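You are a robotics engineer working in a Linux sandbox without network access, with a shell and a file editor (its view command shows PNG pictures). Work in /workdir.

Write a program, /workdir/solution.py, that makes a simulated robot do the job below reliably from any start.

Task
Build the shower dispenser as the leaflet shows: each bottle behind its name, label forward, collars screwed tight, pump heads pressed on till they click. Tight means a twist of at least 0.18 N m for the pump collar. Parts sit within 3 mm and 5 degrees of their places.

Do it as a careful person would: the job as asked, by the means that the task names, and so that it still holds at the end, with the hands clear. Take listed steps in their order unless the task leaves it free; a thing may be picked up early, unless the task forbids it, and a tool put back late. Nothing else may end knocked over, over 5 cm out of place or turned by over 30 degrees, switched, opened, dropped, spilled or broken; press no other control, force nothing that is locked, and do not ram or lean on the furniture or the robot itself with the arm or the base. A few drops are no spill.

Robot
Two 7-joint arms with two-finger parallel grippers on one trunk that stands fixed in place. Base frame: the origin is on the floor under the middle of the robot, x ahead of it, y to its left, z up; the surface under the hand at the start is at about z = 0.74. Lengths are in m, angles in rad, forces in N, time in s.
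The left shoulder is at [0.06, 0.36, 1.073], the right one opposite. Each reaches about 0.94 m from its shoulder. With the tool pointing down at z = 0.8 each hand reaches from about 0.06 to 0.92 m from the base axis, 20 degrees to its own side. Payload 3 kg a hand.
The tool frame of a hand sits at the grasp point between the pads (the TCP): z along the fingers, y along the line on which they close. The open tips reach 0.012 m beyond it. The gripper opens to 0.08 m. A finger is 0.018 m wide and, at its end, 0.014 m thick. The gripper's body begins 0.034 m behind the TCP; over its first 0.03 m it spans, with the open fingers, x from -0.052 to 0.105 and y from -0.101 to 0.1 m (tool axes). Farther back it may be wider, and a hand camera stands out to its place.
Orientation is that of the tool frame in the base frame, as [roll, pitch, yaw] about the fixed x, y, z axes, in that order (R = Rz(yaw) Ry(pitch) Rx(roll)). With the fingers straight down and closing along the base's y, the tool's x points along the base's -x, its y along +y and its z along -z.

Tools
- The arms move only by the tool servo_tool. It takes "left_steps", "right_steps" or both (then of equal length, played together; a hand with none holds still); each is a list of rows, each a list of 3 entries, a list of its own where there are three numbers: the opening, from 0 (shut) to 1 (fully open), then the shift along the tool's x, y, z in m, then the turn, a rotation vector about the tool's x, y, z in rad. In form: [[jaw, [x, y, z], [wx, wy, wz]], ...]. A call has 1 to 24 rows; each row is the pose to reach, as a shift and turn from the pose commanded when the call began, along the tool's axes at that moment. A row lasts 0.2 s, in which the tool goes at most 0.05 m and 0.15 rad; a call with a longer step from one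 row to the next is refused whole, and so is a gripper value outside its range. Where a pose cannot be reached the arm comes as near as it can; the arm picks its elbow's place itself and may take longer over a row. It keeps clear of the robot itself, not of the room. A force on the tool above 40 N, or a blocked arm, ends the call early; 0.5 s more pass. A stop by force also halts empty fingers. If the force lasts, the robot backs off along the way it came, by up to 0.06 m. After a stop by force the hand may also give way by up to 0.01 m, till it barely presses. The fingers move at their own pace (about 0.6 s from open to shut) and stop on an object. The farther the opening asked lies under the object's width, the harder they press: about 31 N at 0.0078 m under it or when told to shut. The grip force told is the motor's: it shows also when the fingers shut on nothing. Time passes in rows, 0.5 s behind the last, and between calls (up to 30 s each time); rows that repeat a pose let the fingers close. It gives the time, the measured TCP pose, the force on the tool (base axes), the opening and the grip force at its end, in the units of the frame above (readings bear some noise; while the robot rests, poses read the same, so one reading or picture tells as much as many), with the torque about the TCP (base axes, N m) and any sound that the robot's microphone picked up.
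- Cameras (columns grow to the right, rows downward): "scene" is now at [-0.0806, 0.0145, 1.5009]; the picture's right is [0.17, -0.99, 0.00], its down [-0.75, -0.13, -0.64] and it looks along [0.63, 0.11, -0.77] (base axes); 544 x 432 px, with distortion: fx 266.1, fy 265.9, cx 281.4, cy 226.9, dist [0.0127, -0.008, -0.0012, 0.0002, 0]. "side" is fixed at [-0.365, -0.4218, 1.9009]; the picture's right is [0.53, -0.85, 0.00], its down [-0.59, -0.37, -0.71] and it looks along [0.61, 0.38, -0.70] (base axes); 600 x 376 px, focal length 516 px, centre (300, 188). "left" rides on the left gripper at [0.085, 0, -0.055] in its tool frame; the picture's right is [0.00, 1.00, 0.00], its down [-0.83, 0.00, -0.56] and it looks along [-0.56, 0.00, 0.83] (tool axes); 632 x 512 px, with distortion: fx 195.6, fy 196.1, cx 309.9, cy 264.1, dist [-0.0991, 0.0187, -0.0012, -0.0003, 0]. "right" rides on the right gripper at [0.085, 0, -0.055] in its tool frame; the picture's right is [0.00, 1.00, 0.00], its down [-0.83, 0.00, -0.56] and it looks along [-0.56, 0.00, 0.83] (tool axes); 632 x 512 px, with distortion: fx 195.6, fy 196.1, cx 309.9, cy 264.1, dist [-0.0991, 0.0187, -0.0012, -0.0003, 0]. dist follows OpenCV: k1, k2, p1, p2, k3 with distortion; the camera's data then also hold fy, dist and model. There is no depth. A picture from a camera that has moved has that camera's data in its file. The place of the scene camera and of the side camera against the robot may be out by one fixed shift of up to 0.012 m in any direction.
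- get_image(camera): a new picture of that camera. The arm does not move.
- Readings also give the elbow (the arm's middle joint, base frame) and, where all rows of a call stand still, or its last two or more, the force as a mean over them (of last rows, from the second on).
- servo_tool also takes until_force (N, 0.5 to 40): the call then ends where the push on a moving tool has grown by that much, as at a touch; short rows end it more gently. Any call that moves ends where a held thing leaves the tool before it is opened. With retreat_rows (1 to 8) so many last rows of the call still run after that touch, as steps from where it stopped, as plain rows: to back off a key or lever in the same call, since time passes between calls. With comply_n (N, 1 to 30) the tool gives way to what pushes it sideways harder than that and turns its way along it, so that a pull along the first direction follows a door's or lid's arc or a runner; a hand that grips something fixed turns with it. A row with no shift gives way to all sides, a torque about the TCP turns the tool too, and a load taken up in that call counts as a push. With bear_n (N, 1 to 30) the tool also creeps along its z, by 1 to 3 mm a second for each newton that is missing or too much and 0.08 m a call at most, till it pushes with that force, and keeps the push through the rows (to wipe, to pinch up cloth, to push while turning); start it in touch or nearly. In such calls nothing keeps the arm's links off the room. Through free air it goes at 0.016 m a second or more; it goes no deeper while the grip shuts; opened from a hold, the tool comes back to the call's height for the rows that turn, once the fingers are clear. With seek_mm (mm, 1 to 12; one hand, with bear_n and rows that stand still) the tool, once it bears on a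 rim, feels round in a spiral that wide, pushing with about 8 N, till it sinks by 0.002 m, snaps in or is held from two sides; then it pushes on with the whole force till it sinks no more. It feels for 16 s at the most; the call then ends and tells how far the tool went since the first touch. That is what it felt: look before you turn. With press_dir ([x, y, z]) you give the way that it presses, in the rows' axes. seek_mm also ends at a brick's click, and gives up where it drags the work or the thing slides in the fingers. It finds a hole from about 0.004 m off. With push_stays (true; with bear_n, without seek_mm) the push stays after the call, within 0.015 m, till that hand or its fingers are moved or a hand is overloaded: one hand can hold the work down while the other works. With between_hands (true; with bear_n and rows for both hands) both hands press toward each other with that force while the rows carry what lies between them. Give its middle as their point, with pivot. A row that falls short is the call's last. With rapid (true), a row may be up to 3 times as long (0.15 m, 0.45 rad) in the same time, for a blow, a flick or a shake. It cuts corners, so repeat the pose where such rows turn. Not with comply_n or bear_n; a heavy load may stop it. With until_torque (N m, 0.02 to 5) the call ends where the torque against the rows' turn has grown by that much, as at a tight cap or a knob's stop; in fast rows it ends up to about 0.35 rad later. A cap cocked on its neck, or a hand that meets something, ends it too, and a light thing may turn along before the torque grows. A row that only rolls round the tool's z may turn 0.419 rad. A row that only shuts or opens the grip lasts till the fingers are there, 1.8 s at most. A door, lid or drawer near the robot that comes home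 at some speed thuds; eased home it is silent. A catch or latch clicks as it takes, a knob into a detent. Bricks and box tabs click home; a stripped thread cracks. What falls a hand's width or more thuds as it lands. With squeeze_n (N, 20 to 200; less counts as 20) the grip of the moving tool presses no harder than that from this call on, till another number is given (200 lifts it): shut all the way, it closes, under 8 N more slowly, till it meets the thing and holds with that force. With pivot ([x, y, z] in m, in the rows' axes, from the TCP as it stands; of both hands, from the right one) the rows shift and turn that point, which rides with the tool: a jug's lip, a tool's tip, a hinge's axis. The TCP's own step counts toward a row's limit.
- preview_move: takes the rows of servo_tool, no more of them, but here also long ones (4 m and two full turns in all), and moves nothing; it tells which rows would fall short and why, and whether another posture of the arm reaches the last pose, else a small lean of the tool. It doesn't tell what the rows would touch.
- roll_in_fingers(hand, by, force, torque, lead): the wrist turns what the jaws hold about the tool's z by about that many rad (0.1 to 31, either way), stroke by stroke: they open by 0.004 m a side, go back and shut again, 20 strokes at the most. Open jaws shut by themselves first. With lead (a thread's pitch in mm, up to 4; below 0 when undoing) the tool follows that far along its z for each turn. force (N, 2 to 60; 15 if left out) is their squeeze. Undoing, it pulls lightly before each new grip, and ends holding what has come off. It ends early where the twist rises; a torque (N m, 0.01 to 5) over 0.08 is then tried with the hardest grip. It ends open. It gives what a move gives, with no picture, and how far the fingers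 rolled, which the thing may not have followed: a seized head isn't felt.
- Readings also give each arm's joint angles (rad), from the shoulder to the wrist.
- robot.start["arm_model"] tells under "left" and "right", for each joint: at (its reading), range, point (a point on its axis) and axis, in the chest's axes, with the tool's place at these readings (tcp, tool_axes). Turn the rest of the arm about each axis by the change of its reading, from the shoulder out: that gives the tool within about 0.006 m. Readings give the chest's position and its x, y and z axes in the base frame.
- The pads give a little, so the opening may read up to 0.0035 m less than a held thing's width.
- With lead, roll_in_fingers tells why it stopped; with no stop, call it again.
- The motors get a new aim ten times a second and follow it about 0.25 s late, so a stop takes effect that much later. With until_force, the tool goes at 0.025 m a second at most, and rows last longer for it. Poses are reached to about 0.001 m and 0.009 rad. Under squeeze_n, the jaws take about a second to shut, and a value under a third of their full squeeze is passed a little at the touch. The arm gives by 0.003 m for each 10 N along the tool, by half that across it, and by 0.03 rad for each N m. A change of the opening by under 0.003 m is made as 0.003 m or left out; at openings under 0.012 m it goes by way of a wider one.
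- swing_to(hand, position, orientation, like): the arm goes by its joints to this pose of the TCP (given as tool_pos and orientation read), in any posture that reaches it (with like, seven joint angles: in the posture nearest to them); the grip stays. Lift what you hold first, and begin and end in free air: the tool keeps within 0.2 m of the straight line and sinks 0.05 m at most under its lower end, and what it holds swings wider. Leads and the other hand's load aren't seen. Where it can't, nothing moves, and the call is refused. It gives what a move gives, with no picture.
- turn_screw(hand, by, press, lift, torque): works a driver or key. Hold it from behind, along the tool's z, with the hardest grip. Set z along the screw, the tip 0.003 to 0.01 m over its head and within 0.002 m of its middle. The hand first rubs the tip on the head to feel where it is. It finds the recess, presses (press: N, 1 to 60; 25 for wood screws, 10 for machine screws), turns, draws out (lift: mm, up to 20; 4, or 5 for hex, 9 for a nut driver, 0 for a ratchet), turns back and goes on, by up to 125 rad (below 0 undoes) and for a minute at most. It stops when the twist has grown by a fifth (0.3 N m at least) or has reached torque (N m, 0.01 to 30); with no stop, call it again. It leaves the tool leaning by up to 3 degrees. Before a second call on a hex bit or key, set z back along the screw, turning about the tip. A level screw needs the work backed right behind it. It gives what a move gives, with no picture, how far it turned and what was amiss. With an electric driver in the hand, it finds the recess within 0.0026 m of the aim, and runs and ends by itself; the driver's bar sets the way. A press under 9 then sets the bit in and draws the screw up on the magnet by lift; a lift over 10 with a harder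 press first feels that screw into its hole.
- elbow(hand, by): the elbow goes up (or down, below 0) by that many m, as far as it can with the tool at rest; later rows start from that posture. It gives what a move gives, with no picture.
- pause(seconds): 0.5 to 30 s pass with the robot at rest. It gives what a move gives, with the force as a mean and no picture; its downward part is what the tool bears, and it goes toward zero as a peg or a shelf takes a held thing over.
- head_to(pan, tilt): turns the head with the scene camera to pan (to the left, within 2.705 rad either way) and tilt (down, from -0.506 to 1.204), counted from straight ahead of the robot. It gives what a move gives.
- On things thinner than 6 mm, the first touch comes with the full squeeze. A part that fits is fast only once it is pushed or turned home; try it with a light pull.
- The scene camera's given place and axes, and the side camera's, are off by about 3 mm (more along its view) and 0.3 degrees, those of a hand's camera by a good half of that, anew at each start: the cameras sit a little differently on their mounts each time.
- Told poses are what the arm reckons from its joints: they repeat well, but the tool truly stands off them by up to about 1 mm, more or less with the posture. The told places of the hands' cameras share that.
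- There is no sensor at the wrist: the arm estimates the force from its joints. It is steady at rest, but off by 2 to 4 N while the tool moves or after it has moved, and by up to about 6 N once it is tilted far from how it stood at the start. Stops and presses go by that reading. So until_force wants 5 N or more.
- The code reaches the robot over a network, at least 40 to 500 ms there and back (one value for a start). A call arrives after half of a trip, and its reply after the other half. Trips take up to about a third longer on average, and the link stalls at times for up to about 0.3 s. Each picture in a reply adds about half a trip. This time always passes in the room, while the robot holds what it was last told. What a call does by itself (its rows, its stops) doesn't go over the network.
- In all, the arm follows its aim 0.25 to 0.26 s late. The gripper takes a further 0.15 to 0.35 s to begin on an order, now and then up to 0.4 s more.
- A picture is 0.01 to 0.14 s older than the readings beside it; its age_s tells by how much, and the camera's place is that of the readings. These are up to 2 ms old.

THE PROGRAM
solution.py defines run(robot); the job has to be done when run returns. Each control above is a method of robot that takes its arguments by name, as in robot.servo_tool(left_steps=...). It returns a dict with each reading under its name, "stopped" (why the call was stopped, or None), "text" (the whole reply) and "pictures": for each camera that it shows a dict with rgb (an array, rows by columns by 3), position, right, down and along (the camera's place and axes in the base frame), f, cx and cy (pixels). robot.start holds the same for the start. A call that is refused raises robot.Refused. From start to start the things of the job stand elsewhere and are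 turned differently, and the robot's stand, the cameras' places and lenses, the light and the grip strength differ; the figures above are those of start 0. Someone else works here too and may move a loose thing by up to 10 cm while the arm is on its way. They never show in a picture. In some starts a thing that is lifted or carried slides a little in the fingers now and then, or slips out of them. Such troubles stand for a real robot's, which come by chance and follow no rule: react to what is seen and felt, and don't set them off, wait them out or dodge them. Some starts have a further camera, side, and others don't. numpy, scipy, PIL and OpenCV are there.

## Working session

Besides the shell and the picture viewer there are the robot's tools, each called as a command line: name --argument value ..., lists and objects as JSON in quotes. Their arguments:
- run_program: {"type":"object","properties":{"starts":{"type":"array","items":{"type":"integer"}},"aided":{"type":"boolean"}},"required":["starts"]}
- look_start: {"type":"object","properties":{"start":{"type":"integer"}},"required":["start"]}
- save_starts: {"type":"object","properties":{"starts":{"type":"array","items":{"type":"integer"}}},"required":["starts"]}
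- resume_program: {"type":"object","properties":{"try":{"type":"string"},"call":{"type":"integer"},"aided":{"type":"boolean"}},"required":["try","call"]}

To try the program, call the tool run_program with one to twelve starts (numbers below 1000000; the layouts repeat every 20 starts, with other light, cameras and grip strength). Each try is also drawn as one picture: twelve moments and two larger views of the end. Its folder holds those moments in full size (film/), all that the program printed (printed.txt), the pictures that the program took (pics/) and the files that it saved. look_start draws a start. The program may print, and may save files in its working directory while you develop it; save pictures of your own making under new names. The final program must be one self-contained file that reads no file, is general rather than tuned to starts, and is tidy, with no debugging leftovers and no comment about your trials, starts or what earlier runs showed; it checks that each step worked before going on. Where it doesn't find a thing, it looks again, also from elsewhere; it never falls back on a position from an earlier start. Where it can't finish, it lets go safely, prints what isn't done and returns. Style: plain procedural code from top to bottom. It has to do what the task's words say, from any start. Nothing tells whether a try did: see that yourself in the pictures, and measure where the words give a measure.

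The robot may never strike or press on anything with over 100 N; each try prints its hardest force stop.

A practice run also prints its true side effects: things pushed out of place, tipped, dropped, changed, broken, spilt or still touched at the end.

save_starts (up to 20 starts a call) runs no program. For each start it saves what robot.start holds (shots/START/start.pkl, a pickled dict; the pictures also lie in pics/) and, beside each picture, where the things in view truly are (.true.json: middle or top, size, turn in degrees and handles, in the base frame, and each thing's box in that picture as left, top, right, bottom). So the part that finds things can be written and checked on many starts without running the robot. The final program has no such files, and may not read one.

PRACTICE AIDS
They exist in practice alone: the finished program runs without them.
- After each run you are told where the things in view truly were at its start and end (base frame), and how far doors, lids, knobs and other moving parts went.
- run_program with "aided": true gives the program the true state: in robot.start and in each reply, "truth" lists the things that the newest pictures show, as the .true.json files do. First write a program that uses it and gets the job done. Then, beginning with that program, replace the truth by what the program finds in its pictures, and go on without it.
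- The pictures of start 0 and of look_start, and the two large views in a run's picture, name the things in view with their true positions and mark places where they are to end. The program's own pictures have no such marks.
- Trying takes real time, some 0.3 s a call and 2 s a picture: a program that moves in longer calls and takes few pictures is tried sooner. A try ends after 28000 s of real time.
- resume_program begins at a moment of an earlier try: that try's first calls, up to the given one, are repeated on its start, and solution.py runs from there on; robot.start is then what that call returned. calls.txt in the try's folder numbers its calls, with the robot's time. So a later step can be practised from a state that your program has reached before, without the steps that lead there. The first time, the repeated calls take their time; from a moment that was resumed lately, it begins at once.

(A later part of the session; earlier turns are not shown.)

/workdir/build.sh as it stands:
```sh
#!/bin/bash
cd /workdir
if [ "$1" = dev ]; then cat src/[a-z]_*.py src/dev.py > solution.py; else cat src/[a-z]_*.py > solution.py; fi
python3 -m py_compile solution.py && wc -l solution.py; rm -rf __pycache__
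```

```bash
cd /workdir && cat src/g_steps.py src/dev.py
```

```text
# ---------------------------------------------------------------- finding everything

def overview(hand):
    """Places from which a hand sees its half of the board from two sides."""
    return [(apply(world.kit, np.array([x, y * SIDE[hand], 0])), yaw_of(world.kit) + yaw * SIDE[hand] * DEG)
            for x, y, yaw in ((-0.08, 0.05, 0), (-0.03, 0.23, 0), (0, 0.23, -90))]


def of_kind(kind):
    return [t for t in world.things if t.kind == kind]


def find_work_place():
    """Finds the kit and calibrates both cameras on it; gives the pictures taken for that."""
    for x in (None, 0.4, 0.55):
        for hand in HANDS if x else ():
            move(hand, hand_pose((x, 0.22 * SIDE[hand], 1.08), 0))
        world.kit = world.caddy = find_kit([snapshot(hand) for hand in HANDS])
        if world.kit is not None:
            break
    else:
        raise Trouble('the kit is not to be seen')
    park('left')
    views = []
    for hand, kit_sigma in (('right', 0.005), ('left', 0.001)):
        own = views_from(hand, overview(hand), snapshot)
        kit = calibrate(hand, own, kit_sigma)
        if not views:
            world.kit = world.caddy = kit
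        world.bias[hand] = world.kit @ inv(kit)
        views += own
    for view in views:
        view['tool'] = world.bias[view['hand']] @ view['tool']
        align(view)
    return views


def survey():
    """Finds all parts; gives the bottle for each slot, by the colours of bottles and name plates."""
    views = find_work_place()
    for kind in KINDS:
        locate(of_kind(kind), views, apply(world.kit, np.array([-0.03, 0, 0])), 0.38)
    find_missing()
    plates = [apply(world.caddy, grid([-0.0312], y + span(0.024, 0.002), np.arange(0.009, 0.022, 0.002)))
              for y in SLOTS]
    order = np.argsort([redness(plate, views, solids_of(world.things)) for plate in plates])
    for bottle in of_kind('bottle'):
        bottle.hue = bottle_hue(bottle.pose, views, blockers_for(bottle))
    return dict(zip(order, sorted(of_kind('bottle'), key=lambda t: t.hue)))


def lose(thing, point):
    thing.pose, thing.last_seen = None, point.copy()


def find_missing():
    """Looks for parts that are not where they were: round their last place, then everywhere."""
    for thing in world.things:
        if thing.pose is None and thing.last_seen is not None:
            side = (inv(world.kit) @ shift(*thing.last_seen))[1, 3]
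            hand = world.busy if abs(side) < 0.1 else 'left' if side > 0 else 'right'
            easy = easy_yaw(hand, thing.last_seen)
            views = views_from(hand, [(thing.last_seen, easy + SIDE[hand] * turn * DEG) for turn in (50, -40)])
            if thing.seat is not None:
                pose, support = fit_seated(thing, thing.seat, views)
                thing.pose = pose if support > SURE else None
            locate([thing], views, thing.last_seen, 0.17)
    for far_side in (False, True):
        if all(t.pose is not None for t in world.things):
            return
        views = []
        for hand in sorted(HANDS, key=lambda h: h != world.busy):
            places = overview(hand)
            if far_side:
                places = [(point + [0.09, 0, 0], yaw - SIDE[hand] * 60 * DEG) for point, yaw in places]
            views += views_from(hand, places)
        for kind in KINDS:
            locate(of_kind(kind), views, world.kit[:3, 3], 0.5)
    for thing in world.things:
        if thing.pose is None:
            raise Trouble(f'a {thing.kind} is not to be found')


def check_loose_parts(view, thing):
    """Follows the part to be taken, and makes sure that it and those round it are still there."""
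    start = thing.pose
    for other in world.things:
        if other is thing or (other.slot is None and norm(other.pose[:3, 3] - start[:3, 3]) < 0.2):
            pose, support, shown = fit_resting(other, other.pose, [view], COARSE if other is thing else FINE)
            if other is thing and support > 0.38:
                thing.pose = pose
            elif other is thing or (support < 0.25 and shown > 0.8):
                lose(other, other.pose[:3, 3])
    if any(t.pose is None for t in world.things):
        raise Trouble('a part has been moved')
    if thing.kind == 'bottle':
        read_label(thing, view)
    change = untwist(inv(start) @ thing.pose)
    if norm(change[:3]) > 0.004 or norm(change[3:]) > 8 * DEG:
        raise Trouble(f'the {thing.kind} is not quite where it was')


# ---------------------------------------------------------------- taking and setting down

def holds(hand, thing):
    return reading(hand, 'grip_force') > 5 and -0.005 < reading(hand, 'opening') - KINDS[thing.kind].width < 0.003


def pick(thing, grasp):
    hand = grasp.hand
    use(hand)
    travel(hand, shift(z=0.05) @ thing.pose @ grasp.take, grasp.opening)
    above = look(hand)
    check_loose_parts(above, thing)
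    if move(hand, thing.pose @ grasp.take, until_force=8):
        if world.aim[hand][2, 3] - (thing.pose @ grasp.take)[2, 3] > 0.002:
            raise Trouble(f'the hand met something on its way to the {thing.kind}')
    view = snapshot(hand)
    pose, _, _ = fit_resting(thing, thing.pose, [above, view], height=0.0005)
    if fit_resting(thing, pose, [view], FINE[-1:])[1] < 0.28 or norm((pose - thing.pose)[:3, 3]) > 0.004:
        raise Trouble(f'the {thing.kind} is not between the fingers')
    set_jaws(hand, 0, squeeze_n=200)
    if not holds(hand, thing):
        raise Trouble(f'the fingers did not close on the {thing.kind}')
    # The fingers draw the part to their middle.
    aside = (inv(view['tool']) @ grip_frame(view['tool'], pose))[1, 3]
    world.held, world.in_hand = thing, shift(y=-aside) @ inv(view['tool']) @ pose
    world.origin = thing.pose = view['tool'] @ world.in_hand


def seat_over(base, goal, view):
    """The goal, moved over the top of the part underneath as the picture shows that."""
    shape = SHAPES[base.kind]
    top = shift(z=shape['edges'][:, 2].max())
    pose, support, _ = fit(shape, base.pose, [view], blockers_for(base), base.pose @ top,
                           [0.001, 0.001, 0.0001, 0.006, 0.006, 0.01])
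    if support > 0.3:
        base.pose = pose
    return shift(*(base.pose @ top - goal)[:2, 3]) @ goal


def line_up(thing, hand, goal, base, height):
    """Brings the held part over its goal and measures both; gives the goal as seen."""
    for _ in range(3):
        move(hand, shift(z=height) @ goal @ inv(world.in_hand), step=0.02)
        if not holds(hand, thing):
            raise Trouble(f'the {thing.kind} has left the fingers')
        view, shifted = look_at_caddy(hand) if thing.seat is not None else (look(hand), np.eye(4))
        if norm((shifted @ goal - goal)[:3, 3]) > 0.01:
            raise Trouble('the caddy has been moved')
        goal = shifted @ goal
        thing.pose = fit_held(thing, view)
        change = untwist(inv(view['tool'] @ world.in_hand) @ thing.pose)
        world.in_hand = inv(view['tool']) @ thing.pose
        if base:
            goal = seat_over(base, goal, view)
        if norm(change[:3]) < 0.002 and norm(change[3:]) < 3 * DEG:
            break
    return goal


def lower(thing, hand, goal, base):
    """Carries the held part to its goal and lets it down till it rests there.
    Where it catches on a rim, it tries again a little to each side."""
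    kind = KINDS[thing.kind]
    high = max(kind.above, ceiling(thing) - goal[2, 3])
    travel(hand, shift(z=high) @ goal @ inv(world.in_hand))
    if high > kind.above + 0.005:
        goal = line_up(thing, hand, goal, base, high)
    for aside in 0.0012 * np.array([(0, 0), (-1, 0), (1, 0), (0, -1), (0, 1)]):
        goal = line_up(thing, hand, goal, base, kind.above)
        seated = shift(*world.aim[hand][:2, :2] @ aside) @ goal @ inv(world.in_hand)
        move(hand, shift(z=kind.above - 0.002) @ seated)
        move(hand, shift(z=-0.004) @ seated, until_force=8)
        if world.aim[hand][2, 3] - seated[2, 3] < kind.slack:
            return goal
        rise(hand, seated[2, 3] + kind.above - world.aim[hand][2, 3], 0.016)
    raise Trouble(f'the {thing.kind} does not go in')


def press_down(hand, depth):
    """A firm, slow push straight down."""
    move(hand, shift(z=-depth) @ world.aim[hand], step=0.001, until_force=28)


def let_go(hand):
    thing = world.held
    thing.pose = tool_pose(hand) @ world.in_hand
    set_jaws(hand, KINDS[thing.kind].width + 0.01)
    world.held = None
    rise(hand, 0.05, 0.025)


def see_at(thing, seat, view):
    """Measures a part that should now rest at seat or a little over it."""
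    thing.pose, support = fit_seated(thing, seat, [view])
    if support < 0.36:
        lose(thing, seat[:3, 3])
        raise Trouble(f'the {thing.kind} is not where it was put')
    if thing.kind == 'bottle':
        read_label(thing, view)


def seat_of(kind, slot):
    return world.caddy @ shift(0, SLOTS[slot], KINDS[kind].seat)


def is_near(thing, goal, height):
    d = thing.pose[:3, 3] - goal[:3, 3]
    return norm(d[:2]) < 0.0035 and -0.007 < d[2] < height


def faces(thing, goal):
    alike = KINDS[thing.kind].alike
    turned = min(abs(wrap(yaw_of(thing.pose) - yaw_of(goal) - a * DEG)) for a in alike) if alike else 0
    return turned < 3.5 * DEG and lean_of(thing.pose) < 4 * DEG


def regain():
    """After trouble: puts back what is still held, and looks for what is missing."""
    hand, thing = world.busy, world.held
    wait(1.0)
    world.aim[hand] = tool_pose(hand)
    if thing and holds(hand, thing):
        back = world.origin @ inv(world.in_hand)
        travel(hand, shift(z=KINDS[thing.kind].above) @ back)
        move(hand, shift(z=-0.002) @ back, until_force=8)
        let_go(hand)
    elif thing:
        world.held = None
        lose(thing, world.aim[hand][:3, 3])
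    if world.opening[hand] == 0:
        set_jaws(hand, reading(hand, 'opening') + 0.01)
    find_missing()


def persist(step, *arguments):
    """Repeats a step till it tells that it is done, clearing up after any trouble."""
    trouble = None
    for _ in range(9):
        try:
            if trouble:
                regain()
            trouble = None
            if step(*arguments):
                return
        except Trouble as error:
            trouble = error
    raise Trouble(trouble or 'a part does not come to sit in its place')


def bring(thing, slot, base):
    """Takes a part to its seat, or to a place from which it can be taken there."""
    thing.seat = seat_of(thing.kind, slot)
    grasp = plan_grasp(thing, thing.seat, KINDS[thing.kind].alike)
    if np.isinf(grasp.cost):
        grasp, thing.seat, base = plan_relay(thing, thing.seat), None, None
    pick(thing, grasp)
    goal = lower(thing, grasp.hand, grasp.goal, base)
    if thing.kind == 'head' and base:
        press_down(grasp.hand, 0.02)
    let_go(grasp.hand)
    see_at(thing, goal, look(grasp.hand))


def install(thing, slot, base=None):
    """One try at putting a part in its place; tells whether it sits there."""
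    def sits():
        seat = seat_of(thing.kind, slot)
        return is_near(thing, seat, 0.002) and faces(thing, seat)

    if thing.kind == 'head':
        if not is_near(thing, seat_of('head', slot), 0.012):
            bring(thing, slot, base)
        if is_near(thing, seat_of('head', slot), 0.012):
            press_home(thing)
    elif not sits():
        bring(thing, slot, base)
    if sits():
        thing.slot = slot
    return thing.slot is not None


def press_home(head):
    """Turns the spout of a head on its stem to the front, and presses on the head's top with the
    shut fingers: that clicks it if it hasn't clicked yet, and sets it straight."""
    goal = shift(*head.pose[:3, 3]) @ spin(z=yaw_of(world.caddy))
    if not faces(head, goal):
        grasp = plan_grasp(head, goal, [0])
        if np.isinf(grasp.cost):
            raise Trouble('there is no way to turn a pump head')
        pick(head, grasp)
        move(grasp.hand, shift(*(head.pose - goal)[:3, 3]) @ goal @ inv(world.in_hand), step=0.01)
        let_go(grasp.hand)
    hand, touch = plan_press(goal[:3, 3] + [0, 0, 0.034])
    use(hand)
    travel(hand, touch, 0)
    press_down(hand, 0.024)
    move(hand, shift(z=0.025) @ touch)
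    set_jaws(hand, 0.04)
    see_at(head, goal, look(hand))


# ---------------------------------------------------------------- screwing

def stroke(hand, point, low, high, squeeze):
    """One turn of the collar to the right, ended gently; gives the twist that it then holds against."""
    move(hand, hand_pose(point, high), 0.042)
    set_jaws(hand, 0, squeeze_n=squeeze)
    if not 0.029 < reading(hand, 'opening') < 0.037:
        raise Trouble('the fingers did not close on the collar')
    sink = 0.0005 + PITCH * (high - low) / (2 * np.pi)
    move(hand, hand_pose(point - [0, 0, sink], low + 8 * DEG), until_torque=0.28)
    servo(hand, [world.aim[hand] @ spin(z=turn * DEG) for turn in (4, 8)])
    gripping = reading(hand, 'wrist_torque')[2]
    set_jaws(hand, 0.042, squeeze_n=200)
    return gripping - reading(hand, 'wrist_torque')[2]


def screw(collar):
    """Turns a collar down till two strokes in a row show well over the twist that is asked;
    tells whether it is then down on its neck."""
    hand, low, high = plan_strokes(collar)
    use(hand)
    height = world.kit[2, 3] + 0.13
    travel(hand, hand_pose((*collar.pose[:2, 3], height + 0.045), high), 0.046)
    view, _ = look_at_caddy(hand)
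    see_at(collar, collar.pose, view)
    point = np.r_[collar.pose[:2, 3], height]
    move(hand, hand_pose(point + [0, 0, 0.035], high), step=0.02)
    if move(hand, hand_pose(point, high), until_force=8) and world.aim[hand][2, 3] > height + 0.002:
        raise Trouble('the hand met something on its way to the collar')
    twists = [0, 0]
    while min(twists[-2:]) < 0.22:
        if (len(twists) - 6) * (high - low) > 1000 * DEG:
            raise Trouble('a collar does not get tight')
        twists.append(stroke(hand, point, low, high, 25 + 2 * sum(t > 0.13 for t in twists)))
    rise(hand, 0.045)
    view, _ = look_at_caddy(hand)
    seat = shift(*collar.pose[:2, 3], world.kit[2, 3] + SCREWED_SEAT)
    see_at(collar, seat, view)
    return is_near(collar, seat, 0.002)


# ---------------------------------------------------------------- the job

def easiest(kind, slot):
    """The loose part of a kind that is easiest to bring to a slot."""
    return min((t for t in of_kind(kind) if t.slot is None),
               key=lambda t: plan_grasp(t, seat_of(kind, slot), KINDS[kind].alike).cost)


def in_slot(kind, slot):
    return next(t for t in of_kind(kind) if t.slot == slot)


def build(undone):
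    bottles = survey()
    for slot in range(3):
        persist(install, bottles[slot], slot)
    undone.remove('bottles')
    persist(install, of_kind('bar')[0], 1)
    undone.remove('locking bar')
    for slot in (2, 1, 0):
        persist(install, easiest('pump', slot), slot, in_slot('bottle', slot))
    undone.remove('pumps')
    for slot in (2, 1, 0):
        persist(install, easiest('collar', slot), slot, in_slot('pump', slot))
        persist(screw, in_slot('collar', slot))
    undone.remove('collars')
    for slot in (2, 1, 0):
        persist(install, easiest('head', slot), slot, in_slot('pump', slot))
    undone.remove('pump heads')


def stand_clear():
    """Opens the working hand and takes it away from the work."""
    hand = world.busy
    if hand is None:
        return
    world.aim[hand] = tool_pose(hand)
    if world.opening[hand] == 0:
        set_jaws(hand, reading(hand, 'opening') + 0.01)
    world.held = None
    park(hand)


def run(robot):
    kinds = ['bar'] + ['bottle', 'pump', 'collar', 'head'] * 3
    vars(world).update(robot=robot, reply=robot.start, kit=None, busy=None, held=None, mount={}, bias={},
                       correction={hand: np.eye(4) for hand in HANDS}, opening={hand: 0.08 for hand in HANDS},
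                       things=[SimpleNamespace(kind=kind, pose=None, last_seen=None, seat=None, slot=None,
                                               hue=None, label_weight=0.0) for kind in kinds])
    world.aim = {hand: tool_pose(hand) for hand in HANDS}
    undone = ['bottles', 'locking bar', 'pumps', 'collars', 'pump heads']
    try:
        build(undone)
    except (Trouble, robot.Refused) as error:
        print(f'Stopped: {error}. Not done: {", ".join(undone)}.')
    try:
        stand_clear()
    except (Trouble, robot.Refused) as error:
        print(f'The hand is not clear of the work: {error}.')
    if not undone:
        print('The dispenser is built.')


# ================================================================ development wrapper
import pickle, time, traceback, functools
np.set_printoptions(precision=1, suppress=True, linewidth=220)
LOG = []
LOGF = open('log.txt', 'w')
DEV = SimpleNamespace(truth=None, calls=0, depth=0, tq='', cpu=time.process_time())
NAME = {'bottle': 'bottle', 'bar': 'locking bar', 'pump': 'dispenser pump', 'collar': 'pump collar', 'head': 'pump head'}


def say(*a):
    t = world.reply['time'] if hasattr(world, 'reply') else 0
    print('%4.0f #%d' % (t, DEV.calls), ' ' * DEV.depth, *a, file=LOGF)
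    LOGF.flush()


def rel(T):
    if T is None:
        return 'None'
    R = inv(world.kit) @ T
    return '(%.1f %.1f %.1f y%.0f l%.1f)' % (*(R[:3, 3] * 1000), yaw_of(R) / DEG, lean_of(R) / DEG)


def off(thing):
    if DEV.truth is None or thing.pose is None:
        return ''
    c = []
    for e in DEV.truth:
        if NAME[thing.kind] in e['name'] and 'foot_top_z' in e:
            T = shift(e['centre'][0], e['centre'][1], e['foot_top_z'][0]) @ spin(z=(e['yaw'] + 90) * DEG)
            c.append((T @ shift(0.0085) if thing.kind == 'head' else T, e))
    if not c:
        return 'no truth'
    T, e = min(c, key=lambda x: norm(x[0][:3, 3] - thing.pose[:3, 3]))
    return 'err %s y%.0f true tilt %s' % ((thing.pose - T)[:3, 3] * 1000, wrap(yaw_of(thing.pose) - yaw_of(T)) / DEG, e['tilt'])


class Spy:
    def __init__(self, robot):
        self.robot, self.start, self.Refused = robot, robot.start, robot.Refused

    def __getattr__(self, name):
        def call(**kw):
            r = getattr(self.robot, name)(**kw)
            DEV.calls += 1
            if 'truth' in r and r.get('pictures'):
                DEV.truth = r['truth']
            LOG.append(dict(call=name, n=DEV.calls, kw={k: v for k, v in kw.items() if 'steps' not in k},
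                            r={k: v for k, v in r.items() if k not in ('truth', 'pictures', 'text')}))
            if name == 'get_image':
                p = dict(r['pictures'][kw['camera']])
                p['png'] = cv2.imencode('.png', p.pop('rgb'))[1]
                DEV.pic = p
            if r.get('heard'):
                say('HEARD', r['heard'])
            if r.get('stopped') and 'as much as was asked' not in r['stopped']:
                say('STOP', r['stopped'])
            for k in r:
                if not k.startswith(('left_', 'right_', 'chest', 'head ', 'stopped', 'time', 'text', 'truth', 'pictures', 'taken', 'heard')) and 'allow a turn' not in k:
                    say('NOTE', k, str(r[k])[:100])
            if 'until_torque' in kw and r['stopped']:
                DEV.tq = r['stopped'][11:17]
            return r
        return call


def _init(self, message):
    Exception.__init__(self, message)
    say('TROUBLE', message)
Trouble.__init__ = _init


def hook(name, after=None, before=None):
    inner = globals()[name]
    @functools.wraps(inner)
    def outer(*a, **k):
        if before:
            before(*a, **k)
        out = inner(*a, **k)
        if after:
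            after(out, *a, **k)
        return out
    globals()[name] = outer


def _snap(view, hand):
    LOG.append(dict(tag=traceback.extract_stack()[-5].name + '/' + traceback.extract_stack()[-3].name, hand=hand, pic=DEV.pic, T=view['tool'].copy(), opening=view['opening'], truth=DEV.truth,
                    n=DEV.calls, time=world.reply['time'], kit=world.kit, caddy=getattr(world, 'caddy', None), mount=dict(world.mount), bias=dict(world.bias), origin=getattr(world, 'origin', None),
                    things=[dict(vars(t)) for t in world.things], held=[t is world.held for t in world.things], in_hand=getattr(world, 'in_hand', None)))


def gdesc(g):
    if np.isinf(g.cost):
        return 'NONE'
    return '%s cost %.1f tilt %.0f yaw %.0f open %.0f' % (g.hand, g.cost, lean_of(g.take @ DOWN) / DEG, yaw_of(g.take @ DOWN) / DEG, g.opening * 1000)


hook('snapshot', _snap)
hook('find_kit', lambda out, v: say('kit', None if out is None else (out[:3, 3] * 1000, round(yaw_of(out) / DEG, 2))))
hook('calibrate', lambda out, h, v, s: say('calibrated', h, out[:3, 3] * 1000, round(yaw_of(out) / DEG, 2)))
hook('survey', lambda out: [say('found', t.kind, rel(t.pose), t.hue and round(t.hue, 2), round(t.label_weight, 1), off(t)) for t in world.things])
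hook('install', lambda out, t, s, b=None: say('INSTALLED' if out else 'NOT YET', t.kind, rel(t.pose), off(t), 'cpu %.0f' % (time.process_time() - DEV.cpu)), lambda t, s, b=None: say('== install', t.kind, s, rel(t.pose)))
hook('pick', lambda out, t, g: say('picked', 'open %.1f' % (reading(g.hand, 'opening') * 1000), reading(g.hand, 'grip_force')), lambda t, g: say('pick', gdesc(g), rel(g.goal)))
hook('check_loose_parts', lambda out, v, t: say('hover', rel(t.pose), off(t)))
def _held(out, t, v):
    d = untwist(inv(t.pose) @ out)
    say('held change', d[:3] * 1000, d[3:] / DEG, off(SimpleNamespace(kind=t.kind, pose=out)))
hook('fit_held', _held)
hook('seat_over', lambda out, b, g, v: say('seat', rel(out), 'base', off(b)))
hook('lower', lambda out, t, h, g, b: say('lowered dz %.1f' % ((world.aim[h] @ world.in_hand - out)[2, 3] * 1000), reading(h, 'contact_force')))
hook('press_down', lambda out, h, d: say('pressed', reading(h, 'contact_force'), rel(world.aim[h])))
hook('see_at', lambda out, t, g, v: say('seen', rel(t.pose), '%.2f' % DEV.sup, off(t)))
hook('stroke', lambda out, h, p, lo, hi, s: (say('stroke %.0f squeeze %d twist %.2f' % ((hi - lo) / DEG, s, out), DEV.tq), setattr(DEV, 'tq', '')))
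hook('locate', lambda out, ts, v, c, r: say('locate', ts[0].kind, [rel(t.pose) for t in ts]))
hook('lose', lambda out, t, p: say('LOSE', t.kind))
hook('plan_relay', lambda out, t, g: say('RELAY', rel(out.goal)))
_fit = fit
def fit(*a, **k):
    out = _fit(*a, **k)
    DEV.fit = out
    return out
hook('follow_caddy', lambda out, v: say('caddy', rel(world.caddy), '%.2f %.2f %.2f' % (yaw_of(inv(world.kit) @ world.caddy) / DEG, *DEV.fit[1:]), 'LOST' if out is None else ''))
hook('fit_seated', lambda out, t, s, v: setattr(DEV, 'sup', out[1]))
_run = run


def run(robot):
    try:
        _run(Spy(robot))
    except Exception as error:
        traceback.print_exc(file=LOGF)
        print('CRASH', repr(error)[:100])
    say('END cpu %.0f' % (time.process_time() - DEV.cpu))
    pickle.dump(LOG, open('log.pkl', 'wb'))
```

```bash
cd /workdir && ./build.sh dev
```

```text
1511 solution.py
```

run_program --starts '[41,42,43,45]' --aided true

```text
start 41: the program ran to its end; ended at 304 s after 210 calls; force stops 0; side effects: none; picture: runs/018_start41/film.png
truly, at the start (base frame, m): locking bar middle [0.47, 0.15, 0.764], turned -90.0 degrees; square shampoo bottle middle [0.57, 0.4, 0.81], turned -90.0 degrees; dispenser pump middle [0.67, -0.03, 0.808], turned -90.0 degrees; square conditioner bottle middle [0.67, 0.33, 0.81], turned -90.0 degrees; dispenser pump middle [0.67, -0.09, 0.808], turned -90.0 degrees; square shower gel bottle middle [0.67, 0.44, 0.81], turned -90.0 degrees; dispenser pump middle [0.67, -0.15, 0.808], turned -90.0 degrees; pump collar middle [0.58, -0.025, 0.759], turned -90.0 degrees; pump head middle [0.486, -0.025, 0.761], turned -90.0 degrees; pump collar middle [0.58, -0.091, 0.759], turned -90.0 degrees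; pump head middle [0.486, -0.091, 0.761], turned -90.0 degrees; pump collar middle [0.58, -0.157, 0.759], turned -90.0 degrees; pump head middle [0.48, -0.169, 0.761], turned -95.0 degrees; letter box door of flat 7 middle [0.712, -0.446, 1.007], turned to 0.0 degrees (shut 0.0, open 88.0); letter flap of flat 7 middle [0.712, -0.446, 1.04], turned to -0.0 degrees (shut 0.0, open 80.0); letter box lock of flat 7 middle [0.612, -0.46, 0.99], turned to 0.0 degrees (shut 0.0, open 90.0)
truly, at the end (base frame, m): locking bar middle [0.47, 0.149, 0.764], turned -90.0 degrees; square shampoo bottle middle [0.61, 0.218, 0.817], turned -89.0 degrees; dispenser pump middle [0.67, -0.03, 0.808], turned -90.0 degrees; square conditioner bottle middle [0.61, 0.15, 0.817], turned -89.0 degrees; dispenser pump middle [0.67, -0.09, 0.808], turned -90.0 degrees; square shower gel bottle middle [0.61, 0.083, 0.817], turned -90.0 degrees; dispenser pump middle [0.67, -0.15, 0.808], turned -90.0 degrees; pump collar middle [0.58, -0.025, 0.759], turned -90.0 degrees; pump head middle [0.486, -0.025, 0.761], turned -90.0 degrees; pump collar middle [0.58, -0.091, 0.759], turned -90.0 degrees; pump head middle [0.486, -0.091, 0.761], turned -90.0 degrees; pump collar middle [0.58, -0.157, 0.759], turned -90.0 degrees; pump head middle [0.48, -0.169, 0.761], turned -95.0 degrees; letter flap of flat 8 middle [0.442, -0.446, 1.04], turned to -0.0 degrees (shut 0.0, open 80.0); letter box door of flat 8 middle [0.442, -0.446, 1.007], turned to 0.0 degrees (shut 0.0, open 88.0); letter box door of flat 6 middle [0.442, -0.446, 1.132], turned to 0.0 degrees (shut 0.0, open 88.0)
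truly, parts that move: letter box door of flat 7 turns from 0 (shut) to 88 (open) degrees: 0 at the start, 0 to 0 on the way, 0 at the end; letter flap of flat 7 turns from 0 (shut) to 80 (open) degrees: -0 at the start, -0 to -0 on the way, -0 at the end; letter box lock of flat 7 turns from 0 (shut) to 90 (open) degrees: 0 at the start, 0 to 0 on the way, 0 at the end; letter flap of flat 8 turns from 0 (shut) to 80 (open) degrees: -0 at the start, -0 to -0 on the way, -0 at the end; letter box door of flat 8 turns from 0 (shut) to 88 (open) degrees: 0 at the start, 0 to 0 on the way, 0 at the end; letter box door of flat 6 turns from 0 (shut) to 88 (open) degrees: 0 at the start, 0 to 0 on the way, 0 at the end
Stopped: there is no way to take the bar. Not done: locking bar, pumps, collars, pump heads.

start 42: the program ran to its end; ended at 175 s after 52 calls; force stops 0; side effects: none; picture: runs/018_start42/film.png
truly, at the start (base frame, m): locking bar middle [0.62, 0.05, 0.764], turned -90.0 degrees; square shampoo bottle middle [0.72, 0.3, 0.81], turned -90.0 degrees; dispenser pump middle [0.82, -0.13, 0.808], turned -90.0 degrees; square conditioner bottle middle [0.82, 0.23, 0.81], turned -90.0 degrees; dispenser pump middle [0.82, -0.19, 0.808], turned -90.0 degrees; square shower gel bottle middle [0.832, 0.355, 0.81], turned 2.0 degrees; dispenser pump middle [0.82, -0.25, 0.808], turned -90.0 degrees; pump collar middle [0.73, -0.125, 0.759], turned -90.0 degrees; pump head middle [0.636, -0.125, 0.761], turned -90.0 degrees; pump collar middle [0.739, -0.184, 0.759], turned -84.0 degrees; pump head middle [0.636, -0.191, 0.761], turned -90.0 degrees; pump collar middle [0.739, -0.274, 0.759], turned -63.0 degrees; pump head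 middle [0.636, -0.257, 0.761], turned -90.0 degrees; letter box lock of flat 8 middle [0.492, -0.56, 0.99], turned to 0.0 degrees (shut 0.0, open 90.0); letter box lock of flat 6 middle [0.492, -0.56, 1.115], turned to 0.0 degrees (shut 0.0, open 90.0); letter flap of flat 8 middle [0.592, -0.546, 1.04], turned to -0.0 degrees (shut 0.0, open 80.0)
truly, at the end (base frame, m): locking bar middle [0.62, 0.05, 0.764], turned -90.0 degrees; square shampoo bottle middle [0.72, 0.3, 0.81], turned -90.0 degrees; dispenser pump middle [0.82, -0.13, 0.808], turned -90.0 degrees; square conditioner bottle middle [0.82, 0.226, 0.81], turned -92.0 degrees; dispenser pump middle [0.82, -0.19, 0.808], turned -90.0 degrees; square shower gel bottle middle [0.836, 0.352, 0.771], turned -12.0 degrees; dispenser pump middle [0.82, -0.25, 0.808], turned -90.0 degrees; pump collar middle [0.73, -0.125, 0.759], turned -90.0 degrees; pump head middle [0.636, -0.125, 0.761], turned -90.0 degrees; pump collar middle [0.739, -0.184, 0.759], turned -84.0 degrees; pump head middle [0.636, -0.191, 0.761], turned -90.0 degrees; pump collar middle [0.739, -0.274, 0.759], turned -63.0 degrees; pump head middle [0.636, -0.257, 0.761], turned -90.0 degrees; letter flap of flat 8 middle [0.592, -0.546, 1.04], turned to -0.0 degrees (shut 0.0, open 80.0); letter box door of flat 8 middle [0.592, -0.546, 1.007], turned to 0.0 degrees (shut 0.0, open 88.0); letter box door of flat 6 middle [0.592, -0.546, 1.132], turned to 0.0 degrees (shut 0.0, open 88.0)
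truly, parts that move: letter box lock of flat 8 turns from 0 (shut) to 90 (open) degrees: 0 at the start, 0 to 0 on the way, 0 at the end; letter box lock of flat 6 turns from 0 (shut) to 90 (open) degrees: 0 at the start, 0 to 0 on the way, 0 at the end; letter flap of flat 8 turns from 0 (shut) to 80 (open) degrees: -0 at the start, -0 to -0 on the way, -0 at the end; letter box door of flat 7 turns from 0 (shut) to 88 (open) degrees: 0 at the start, 0 to 0 on the way, 0 at the end; letter box door of flat 8 turns from 0 (shut) to 88 (open) degrees: 0 at the start, 0 to 0 on the way, 0 at the end; letter box door of flat 6 turns from 0 (shut) to 88 (open) degrees: 0 at the start, 0 to 0 on the way, 0 at the end
Stopped: there is no way to take the bottle. Not done: bottles, locking bar, pumps, collars, pump heads.

start 43: the program ran to its end; ended at 452 s after 304 calls; force stops 0; side effects: none; picture: runs/018_start43/film.png
truly, at the start (base frame, m): locking bar middle [0.57, 0.0, 0.764], turned -90.0 degrees; square shampoo bottle middle [0.665, 0.237, 0.81], turned -69.0 degrees; dispenser pump middle [0.77, -0.18, 0.808], turned -90.0 degrees; square conditioner bottle middle [0.77, 0.18, 0.81], turned -90.0 degrees; dispenser pump middle [0.77, -0.24, 0.808], turned -90.0 degrees; square shower gel bottle middle [0.77, 0.29, 0.81], turned -90.0 degrees; dispenser pump middle [0.77, -0.3, 0.808], turned -90.0 degrees; pump collar middle [0.68, -0.175, 0.759], turned -90.0 degrees; pump head middle [0.586, -0.175, 0.761], turned -90.0 degrees; pump collar middle [0.68, -0.241, 0.759], turned -90.0 degrees; pump head middle [0.586, -0.241, 0.761], turned -90.0 degrees; pump collar middle [0.68, -0.307, 0.759], turned -90.0 degrees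; pump head middle [0.586, -0.307, 0.761], turned -90.0 degrees; letter box lock of flat 8 middle [0.442, -0.61, 0.99], turned to 0.0 degrees (shut 0.0, open 90.0); letter flap of flat 8 middle [0.542, -0.596, 1.04], turned to -0.0 degrees (shut 0.0, open 80.0); letter box door of flat 8 middle [0.542, -0.596, 1.007], turned to 0.0 degrees (shut 0.0, open 88.0)
truly, at the end (base frame, m): locking bar middle [0.708, -0.035, 0.879], turned -95.0 degrees; square shampoo bottle middle [0.71, 0.068, 0.817], turned -91.0 degrees; dispenser pump middle [0.77, -0.18, 0.808], turned -90.0 degrees; square conditioner bottle middle [0.71, 0.0, 0.817], turned -90.0 degrees; dispenser pump middle [0.77, -0.24, 0.808], turned -90.0 degrees; square shower gel bottle middle [0.71, -0.068, 0.817], turned -89.0 degrees; dispenser pump middle [0.77, -0.3, 0.808], turned -90.0 degrees; pump collar middle [0.68, -0.175, 0.759], turned -90.0 degrees; pump head middle [0.586, -0.175, 0.761], turned -90.0 degrees; pump collar middle [0.68, -0.241, 0.759], turned -90.0 degrees; pump head middle [0.586, -0.241, 0.761], turned -90.0 degrees; pump collar middle [0.68, -0.307, 0.759], turned -90.0 degrees; pump head middle [0.586, -0.307, 0.761], turned -90.0 degrees; letter flap of flat 8 middle [0.542, -0.596, 1.04], turned to -0.0 degrees (shut 0.0, open 80.0); letter box door of flat 8 middle [0.542, -0.596, 1.007], turned to 0.0 degrees (shut 0.0, open 88.0); letter box lock of flat 7 middle [0.712, -0.61, 0.99], turned to 0.0 degrees (shut 0.0, open 90.0)
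truly, parts that move: letter box lock of flat 8 turns from 0 (shut) to 90 (open) degrees: 0 at the start, 0 to 0 on the way, 0 at the end; letter flap of flat 8 turns from 0 (shut) to 80 (open) degrees: -0 at the start, -0 to -0 on the way, -0 at the end; letter box door of flat 8 turns from 0 (shut) to 88 (open) degrees: 0 at the start, 0 to 0 on the way, 0 at the end; letter box door of flat 7 turns from 0 (shut) to 88 (open) degrees: 0 at the start, 0 to 0 on the way, 0 at the end; letter box lock of flat 7 turns from 0 (shut) to 90 (open) degrees: 0 at the start, 0 to 0 on the way, 0 at the end
Stopped: the caddy has been moved. Not done: locking bar, pumps, collars, pump heads.

start 45: the program ran to its end; ended at 240 s after 147 calls; force stops 0; side effects: none; picture: runs/018_start45/film.png
truly, at the start (base frame, m): locking bar middle [0.47, 0.05, 0.764], turned -90.0 degrees; square shampoo bottle middle [0.57, 0.3, 0.81], turned -90.0 degrees; dispenser pump middle [0.67, -0.13, 0.808], turned -90.0 degrees; square conditioner bottle middle [0.658, 0.238, 0.81], turned 87.0 degrees; dispenser pump middle [0.67, -0.19, 0.808], turned -90.0 degrees; square shower gel bottle middle [0.665, 0.316, 0.81], turned 37.0 degrees; dispenser pump middle [0.67, -0.25, 0.808], turned -90.0 degrees; pump collar middle [0.581, -0.107, 0.759], turned -55.0 degrees; pump head middle [0.486, -0.125, 0.761], turned -90.0 degrees; pump collar middle [0.58, -0.191, 0.759], turned -90.0 degrees; pump head middle [0.486, -0.191, 0.761], turned -90.0 degrees; pump collar middle [0.595, -0.246, 0.759], turned -169.0 degrees; pump head middle [0.486, -0.257, 0.761], turned -90.0 degrees; letter flap of flat 8 middle [0.442, -0.546, 1.04], turned to -0.0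 degrees (shut 0.0, open 80.0); letter box door of flat 8 middle [0.442, -0.546, 1.007], turned to 0.0 degrees (shut 0.0, open 88.0); letter box door of flat 6 middle [0.442, -0.546, 1.132], turned to 0.0 degrees (shut 0.0, open 88.0)
truly, at the end (base frame, m): locking bar middle [0.469, 0.051, 0.764], turned -90.0 degrees; square shampoo bottle middle [0.609, 0.118, 0.817], turned -90.0 degrees; dispenser pump middle [0.67, -0.13, 0.808], turned -90.0 degrees; square conditioner bottle middle [0.61, 0.05, 0.817], turned -91.0 degrees; dispenser pump middle [0.67, -0.19, 0.808], turned -90.0 degrees; square shower gel bottle middle [0.61, -0.018, 0.817], turned -90.0 degrees; dispenser pump middle [0.67, -0.25, 0.808], turned -90.0 degrees; pump collar middle [0.581, -0.107, 0.759], turned -55.0 degrees; pump head middle [0.486, -0.125, 0.761], turned -90.0 degrees; pump collar middle [0.58, -0.191, 0.759], turned -90.0 degrees; pump head middle [0.486, -0.191, 0.761], turned -90.0 degrees; pump collar middle [0.595, -0.246, 0.759], turned -169.0 degrees; pump head middle [0.486, -0.257, 0.761], turned -90.0 degrees; letter flap of flat 8 middle [0.442, -0.546, 1.04], turned to -0.0 degrees (shut 0.0, open 80.0); letter box door of flat 8 middle [0.442, -0.546, 1.007], turned to 0.0 degrees (shut 0.0, open 88.0); letter box door of flat 6 middle [0.442, -0.546, 1.132], turned to 0.0 degrees (shut 0.0, open 88.0)
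truly, parts that move: letter flap of flat 8 turns from 0 (shut) to 80 (open) degrees: -0 at the start, -0 to -0 on the way, -0 at the end; letter box door of flat 8 turns from 0 (shut) to 88 (open) degrees: 0 at the start, 0 to 0 on the way, 0 at the end; letter box door of flat 6 turns from 0 (shut) to 88 (open) degrees: 0 at the start, 0 to 0 on the way, 0 at the end; letter box lock of flat 7 turns from 0 (shut) to 90 (open) degrees: 0 at the start, 0 to 0 on the way, 0 at the end; letter box door of flat 7 turns from 0 (shut) to 88 (open) degrees: 0 at the start, 0 to 0 on the way, 0 at the end
Stopped: there is no way to take the bar. Not done: locking bar, pumps, collars, pump heads.
```

```bash
cd /workdir && for s in 41 42; do echo "=== $s"; cut -c1-190 runs/018_start$s/log.txt; done
```

```text
=== 41
   3 #4  kit (array([608.6, 147.9, 748.7]), np.float64(-0.0))
  18 #15  calibrated right [610.4 149.8 751.7] 0.03
  35 #26  calibrated left [610.  149.8 751.6] 0.05
  35 #26  locate bottle ['(-39.8 250.4 0.2 y0 l0.2)', '(60.1 180.5 0.0 y0 l0.3)', '(60.0 290.5 0.0 y0 l0.2)']
  35 #26  locate bar ['(-140.1 0.2 7.7 y-0 l0.1)']
  35 #26  locate pump ['(60.0 -180.0 4.0 y-0 l0.1)', '(59.9 -240.2 4.1 y-0 l0.0)', '(59.9 -300.2 4.1 y-0 l0.1)']
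  35 #26  locate collar ['(-30.3 -241.2 -0.0 y-0 l0.0)', '(-30.2 -175.2 -0.1 y-0 l0.0)', '(-30.4 -307.1 -0.0 y-0 l0.0)']
  35 #26  locate head ['(-115.3 -175.1 -0.0 y-0 l0.0)', '(-115.5 -240.9 0.0 y1 l0.0)', '(-121.3 -320.2 -0.1 y-5 l0.0)']
  35 #26  found bar (-140.1 0.2 7.7 y-0 l0.1) None 0.0 err [ 0.3 -0.  -0.6] y0 true tilt 0
  35 #26  found bottle (-39.8 250.4 0.2 y0 l0.2) 0.45 0.9 err [ 0.5  0.2 -0.1] y0 true tilt 0
  35 #26  found pump (60.0 -180.0 4.0 y-0 l0.1) None 0.0 err [ 0.5 -0.2 -0.3] y0 true tilt 0
  35 #26  found collar (-30.3 -241.2 -0.0 y-0 l0.0) None 0.0 err [ 0.2 -0.3 -0.3] y-0 true tilt 0
  35 #26  found head (-115.3 -175.1 -0.0 y-0 l0.0) None 0.0 err [ 0.7 -0.3 -0.3] y-0 true tilt 0
  35 #26  found bottle (60.1 180.5 0.0 y0 l0.3) 0.1 2.1 err [ 0.5  0.4 -0.3] y0 true tilt 0
  35 #26  found pump (59.9 -240.2 4.1 y-0 l0.0) None 0.0 err [ 0.4 -0.3 -0.2] y0 true tilt 0
  35 #26  found collar (-30.2 -175.2 -0.1 y-0 l0.0) None 0.0 err [ 0.3 -0.3 -0.4] y0 true tilt 0
  35 #26  found head (-115.5 -240.9 0.0 y1 l0.0) None 0.0 err [ 0.6 -0.1 -0.3] y1 true tilt 0
  35 #26  found bottle (60.0 290.5 0.0 y0 l0.2) -0.36 1.6 err [ 0.3  0.4 -0.3] y0 true tilt 0
  35 #26  found pump (59.9 -300.2 4.1 y-0 l0.1) None 0.0 err [ 0.4 -0.4 -0.2] y0 true tilt 0
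  35 #26  found collar (-30.4 -307.1 -0.0 y-0 l0.0) None 0.0 err [ 0.1 -0.3 -0.3] y0 true tilt 0
  35 #26  found head (-121.3 -320.2 -0.1 y-5 l0.0) None 0.0 err [ 0.8 -0.6 -0.4] y0 true tilt 0
  35 #26  == install bottle 0 (60.0 290.5 0.0 y0 l0.2)
  35 #26  pick left cost 0.1 tilt 0 yaw -45 open 50 (0.0 -68.0 7.0 y-0 l0.0)
  57 #29  hover (60.1 289.8 -0.0 y-0 l0.1) err [ 0.4 -0.3 -0.3] y-0 true tilt 0
  63 #33  picked open 25.2 31.4
  65 #35  HEARD thud
  65 #35  STOP stopped in row 3 (left hand): the held thing left the tool; the commanded pose is now the measured one
  66 #35  TROUBLE stopped in row 3 (left hand): the held thing left the tool; the commanded pose is now the measured one
  68 #36  LOSE bottle
  77 #43  locate bottle ['(53.2 251.9 0.0 y1 l0.1)']
  77 #43  == install bottle 0 (53.2 251.9 0.0 y1 l0.1)
  77 #43  pick left cost 0.1 tilt 0 yaw -45 open 50 (0.0 -68.0 7.0 y-0 l0.0)
  81 #46  hover (54.3 251.7 -0.0 y0 l0.2) err [ 1.6 -0.5 -0.3] y-1 true tilt 0
  87 #50  picked open 25.2 31.7
  94 #55  caddy (-0.0 -0.0 0.0 y0 l0.0) 0.02 0.66 0.86 
  94 #55  held change [0.1 0.  0.1] [ 0.  -0.  -0.3] err [ 1.8 -0.3 -0.3] y-0 true tilt 0
  98 #58  caddy (-0.0 0.1 0.0 y0 l0.0) 0.00 0.77 0.69 
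  98 #58  held change [-0.4 -0.1  0.1] [-0.1  0.1 -0.2] err [ 0.  -0.4  0.2] y-1 true tilt 1
 101 #60  lowered dz 0.2 [1.2, -0.4, -1.0]
 105 #64  seen (0.3 -67.7 7.0 y-0 l0.0) 0.79 err [ 0.8 -0.9 -0.3] y-0 true tilt 0
 105 #64  INSTALLED bottle (0.3 -67.7 7.0 y-0 l0.0) err [ 0.8 -0.9 -0.3] y-0 true tilt 0 cpu 23
 105 #64  == install bottle 1 (60.1 180.5 0.0 y0 l0.3)
 105 #64  pick left cost 0.1 tilt 0 yaw -30 open 50 (-0.0 0.1 7.0 y0 l0.0)
 108 #67  hover (60.4 180.2 0.0 y-0 l0.2) err [ 0.8  0.  -0.3] y-0 true tilt 0
 114 #71  picked open 25.9 30.6
 121 #76  caddy (-0.0 0.0 -0.0 y0 l0.0) 0.07 0.71 0.93 
 121 #76  held change [0.3 0.7 0.1] [ 0.4 -0.  -0.6] err [ 0.5  0.1 -0.2] y-1 true tilt 0
 124 #79  caddy (-0.0 0.1 -0.0 y-0 l0.0) -0.02 0.70 0.88 
 124 #79  held change [ 0.1 -0.   0. ] [ 0.  -0.  -0.2] err [ 0.8 -0.2 -0.5] y-1 true tilt 0
 128 #81  lowered dz 0.1 [0.4, 0.6, -0.7]
 131 #85  seen (0.3 0.2 7.0 y1 l0.0) 0.71 err [ 0.7  0.  -0.3] y-0 true tilt 0
 131 #85  INSTALLED bottle (0.3 0.2 7.0 y1 l0.0) err [ 0.7  0.  -0.3] y-0 true tilt 0 cpu 24
 131 #85  == install bottle 2 (-39.8 250.4 0.2 y0 l0.2)
 131 #85  pick left cost 0.1 tilt 0 yaw -45 open 50 (0.0 68.1 7.0 y-0 l0.0)
 135 #88  hover (-39.7 250.1 0.1 y-1 l0.1) err [ 0.6 -0.1 -0.2] y-1 true tilt 0
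 140 #92  picked open 25.2 31.4
 147 #97  caddy (-0.1 0.0 -0.0 y0 l0.0) 0.00 0.65 0.92 
 147 #97  held change [-0.1 -0.1  0.1] [-0.   0.1 -0.7] err [ 1.1 -0.3  0.2] y-1 true tilt 0
 151 #100  caddy (-0.1 -0.0 -0.0 y-0 l0.0) -0.07 0.73 0.77 
 151 #100  held change [ 0.2 -0.2 -0.1] [-0.  -0.   0.3] err [ 0.9 -0.2 -0.3] y-1 true tilt 0
 154 #102  lowered dz 0.6 [-0.7, -0.9, -0.1]
 158 #106  seen (0.3 67.5 6.6 y0 l0.2) 0.73 err [ 0.7 -0.7 -0.7] y-1 true tilt 0
 158 #106  INSTALLED bottle (0.3 67.5 6.6 y0 l0.2) err [ 0.7 -0.7 -0.7] y-1 true tilt 0 cpu 25
 158 #106  == install bar 1 (-140.1 0.2 7.7 y-0 l0.1)
 158 #106  pick right cost 2.6 tilt 0 yaw 90 open 64 (-0.1 -0.0 102.0 y-0 l0.0)
 166 #112  hover (-140.1 0.1 7.6 y-0 l0.3) err [ 0.3 -0.1 -0.7] y-0 true tilt 0
 172 #116  picked open 39.6 31.2
 179 #122  caddy (-0.1 -0.0 -0.0 y-0 l0.0) -0.07 0.04 0.19 LOST
 182 #125  caddy (-0.1 -0.0 -0.0 y-0 l0.0) -0.07 0.00 0.00 LOST
 185 #126  TROUBLE the caddy is not to be seen
 194 #132  == install bar 1 (-139.6 0.7 7.7 y-0 l0.1)
 194 #132  pick right cost 2.6 tilt 0 yaw 90 open 64 (-0.1 -0.0 102.0 y-0 l0.0)
 199 #137  hover (-139.7 -0.3 7.4 y-0 l0.2) err [ 0.7 -0.5 -0.9] y-0 true tilt 0
 205 #141  picked open 39.6 31.8
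 212 #147  caddy (-0.1 -0.0 -0.0 y-0 l0.0) -0.07 0.00 0.00 LOST
 216 #150  caddy (-0.1 -0.0 -0.0 y-0 l0.0) -0.07 0.09 0.17 LOST
 218 #151  TROUBLE the caddy is not to be seen
 228 #157  == install bar 1 (-139.1 -1.1 8.0 y-0 l0.8)
 228 #157  pick right cost 2.6 tilt 0 yaw 90 open 64 (-0.1 -0.0 102.0 y-0 l0.0)
 233 #162  hover (-138.8 -1.2 7.5 y0 l0.4) err [ 0.6 -0.4 -0.8] y0 true tilt 0
 239 #166  picked open 39.6 30.7
 246 #172  caddy (-0.1 -0.0 -0.0 y-0 l0.0) -0.07 0.00 0.00 LOST
 250 #175  caddy (-0.1 -0.0 -0.0 y-0 l0.0) -0.07 0.11 0.07 LOST
 252 #176  TROUBLE the caddy is not to be seen
 262 #182  == install bar 1 (-138.9 -0.8 7.9 y0 l0.2)
 262 #182  pick right cost 2.6 tilt 0 yaw 90 open 64 (-0.1 -0.0 102.0 y-0 l0.0)
 267 #187  hover (-139.0 -0.8 7.5 y0 l0.3) err [ 0.4 -0.1 -0.8] y0 true tilt 0
 272 #191  picked open 39.6 30.4
 280 #197  caddy (-23.6 51.0 -0.0 y6 l0.0) 5.87 0.41 0.01 
 280 #197  TROUBLE the caddy has been moved
 291 #204  == install bar 1 (-140.3 -0.4 7.5 y-0 l1.2)
 291 #204  TROUBLE there is no way to take the bar
 293 #205  == install bar 1 (-140.3 -0.4 7.5 y-0 l1.2)
 293 #205  TROUBLE there is no way to take the bar
 295 #206  == install bar 1 (-140.3 -0.4 7.5 y-0 l1.2)
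 295 #206  TROUBLE there is no way to take the bar
 297 #207  == install bar 1 (-140.3 -0.4 7.5 y-0 l1.2)
 297 #207  TROUBLE there is no way to take the bar
 299 #208  == install bar 1 (-140.3 -0.4 7.5 y-0 l1.2)
 299 #208  TROUBLE there is no way to take the bar
 299 #208  TROUBLE there is no way to take the bar
 304 #210  END cpu 36
=== 42
   3 #4  kit (array([759.6,  49.5, 750.1]), np.float64(0.26))
  18 #15  calibrated right [760.2  49.3 751.3] 0.02
  34 #26  calibrated left [760.9  50.1 752.1] 0.18
  34 #26  locate bottle ['(-39.9 250.2 0.1 y-0 l0.1)', '(60.3 180.0 0.1 y-0 l0.2)', '(72.5 305.7 -0.1 y93 l0.3)']
  34 #26  locate bar ['(-140.2 0.2 7.7 y-0 l0.2)']
  34 #26  locate pump ['(59.8 -180.1 4.1 y-0 l0.0)', '(59.8 -240.1 4.0 y-0 l0.0)', '(59.8 -300.1 4.0 y-0 l0.0)']
  34 #26  locate collar ['(-21.3 -234.1 -0.1 y-0 l0.0)', '(-30.2 -175.1 -0.1 y-0 l0.0)', '(-21.3 -324.0 -0.1 y-0 l0.0)']
  34 #26  locate head ['(-115.2 -307.2 -0.1 y-0 l0.1)', '(-115.1 -174.8 -0.0 y1 l0.0)', '(-115.2 -240.7 -0.0 y0 l0.0)']
  34 #26  found bar (-140.2 0.2 7.7 y-0 l0.2) None 0.0 err [ 0.1 -0.5 -1. ] y-0 true tilt 0
  34 #26  found bottle (-39.9 250.2 0.1 y-0 l0.1) 0.48 0.9 err [ 0.2 -0.5 -0.7] y-0 true tilt 0
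  34 #26  found pump (59.8 -180.1 4.1 y-0 l0.0) None 0.0 err [ 0.1 -0.8 -0.6] y0 true tilt 0
  34 #26  found collar (-21.3 -234.1 -0.1 y-0 l0.0) None 0.0 err [ 0.  -0.8 -0.8] y-6 true tilt 0
  34 #26  found head (-115.2 -307.2 -0.1 y-0 l0.1) None 0.0 err [ 0.7 -0.9 -0.8] y-0 true tilt 0
  34 #26  found bottle (60.3 180.0 0.1 y-0 l0.2) 0.06 2.1 err [ 0.5 -0.7 -0.7] y-0 true tilt 0
  34 #26  found pump (59.8 -240.1 4.0 y-0 l0.0) None 0.0 err [ 0.2 -0.8 -0.7] y0 true tilt 0
  34 #26  found collar (-30.2 -175.1 -0.1 y-0 l0.0) None 0.0 err [ 0.1 -0.8 -0.8] y0 true tilt 0
  34 #26  found head (-115.1 -174.8 -0.0 y1 l0.0) None 0.0 err [ 0.7 -0.5 -0.8] y1 true tilt 0
  34 #26  found bottle (72.5 305.7 -0.1 y93 l0.3) -0.42 1.3 err [ 0.7  0.  -0.8] y1 true tilt 0
  34 #26  found pump (59.8 -300.1 4.0 y-0 l0.0) None 0.0 err [ 0.2 -0.7 -0.7] y0 true tilt 0
  34 #26  found collar (-21.3 -324.0 -0.1 y-0 l0.0) None 0.0 err [ 0.  -0.7 -0.8] y-27 true tilt 0
  34 #26  found head (-115.2 -240.7 -0.0 y0 l0.0) None 0.0 err [ 0.6 -0.5 -0.7] y0 true tilt 0
  34 #26  == install bottle 0 (72.5 305.7 -0.1 y93 l0.3)
  34 #26  pick left cost 1.7 tilt 10 yaw -60 open 50 (-0.0 -68.0 7.0 y0 l0.0)
  58 #29  hover (72.9 305.5 -0.1 y92 l0.5) err [ 1.1 -0.1 -0.8] y0 true tilt 0
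  64 #33  picked open 26.0 41.5
  66 #35  HEARD thud
  66 #35  STOP stopped in row 5 (left hand): the held thing left the tool; the commanded pose is now the measured one
  67 #35  TROUBLE stopped in row 5 (left hand): the held thing left the tool; the commanded pose is now the measured one
  69 #36  LOSE bottle
  77 #43  locate bottle ['(63.7 245.4 18.0 y33 l89.6)']
  77 #43  == install bottle 0 (63.7 245.4 18.0 y33 l89.6)
  77 #43  TROUBLE there is no way to take the bottle
  93 #44  == install bottle 0 (63.7 245.4 18.0 y33 l89.6)
  93 #44  TROUBLE there is no way to take the bottle
 104 #45  == install bottle 0 (63.7 245.4 18.0 y33 l89.6)
 104 #45  TROUBLE there is no way to take the bottle
 116 #46  == install bottle 0 (63.7 245.4 18.0 y33 l89.6)
 116 #46  TROUBLE there is no way to take the bottle
 127 #47  == install bottle 0 (63.7 245.4 18.0 y33 l89.6)
 127 #47  TROUBLE there is no way to take the bottle
 138 #48  == install bottle 0 (63.7 245.4 18.0 y33 l89.6)
 138 #48  TROUBLE there is no way to take the bottle
 149 #49  == install bottle 0 (63.7 245.4 18.0 y33 l89.6)
 149 #49  TROUBLE there is no way to take the bottle
 161 #50  == install bottle 0 (63.7 245.4 18.0 y33 l89.6)
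 161 #50  TROUBLE there is no way to take the bottle
 161 #50  TROUBLE there is no way to take the bottle
 175 #52  END cpu 104
```

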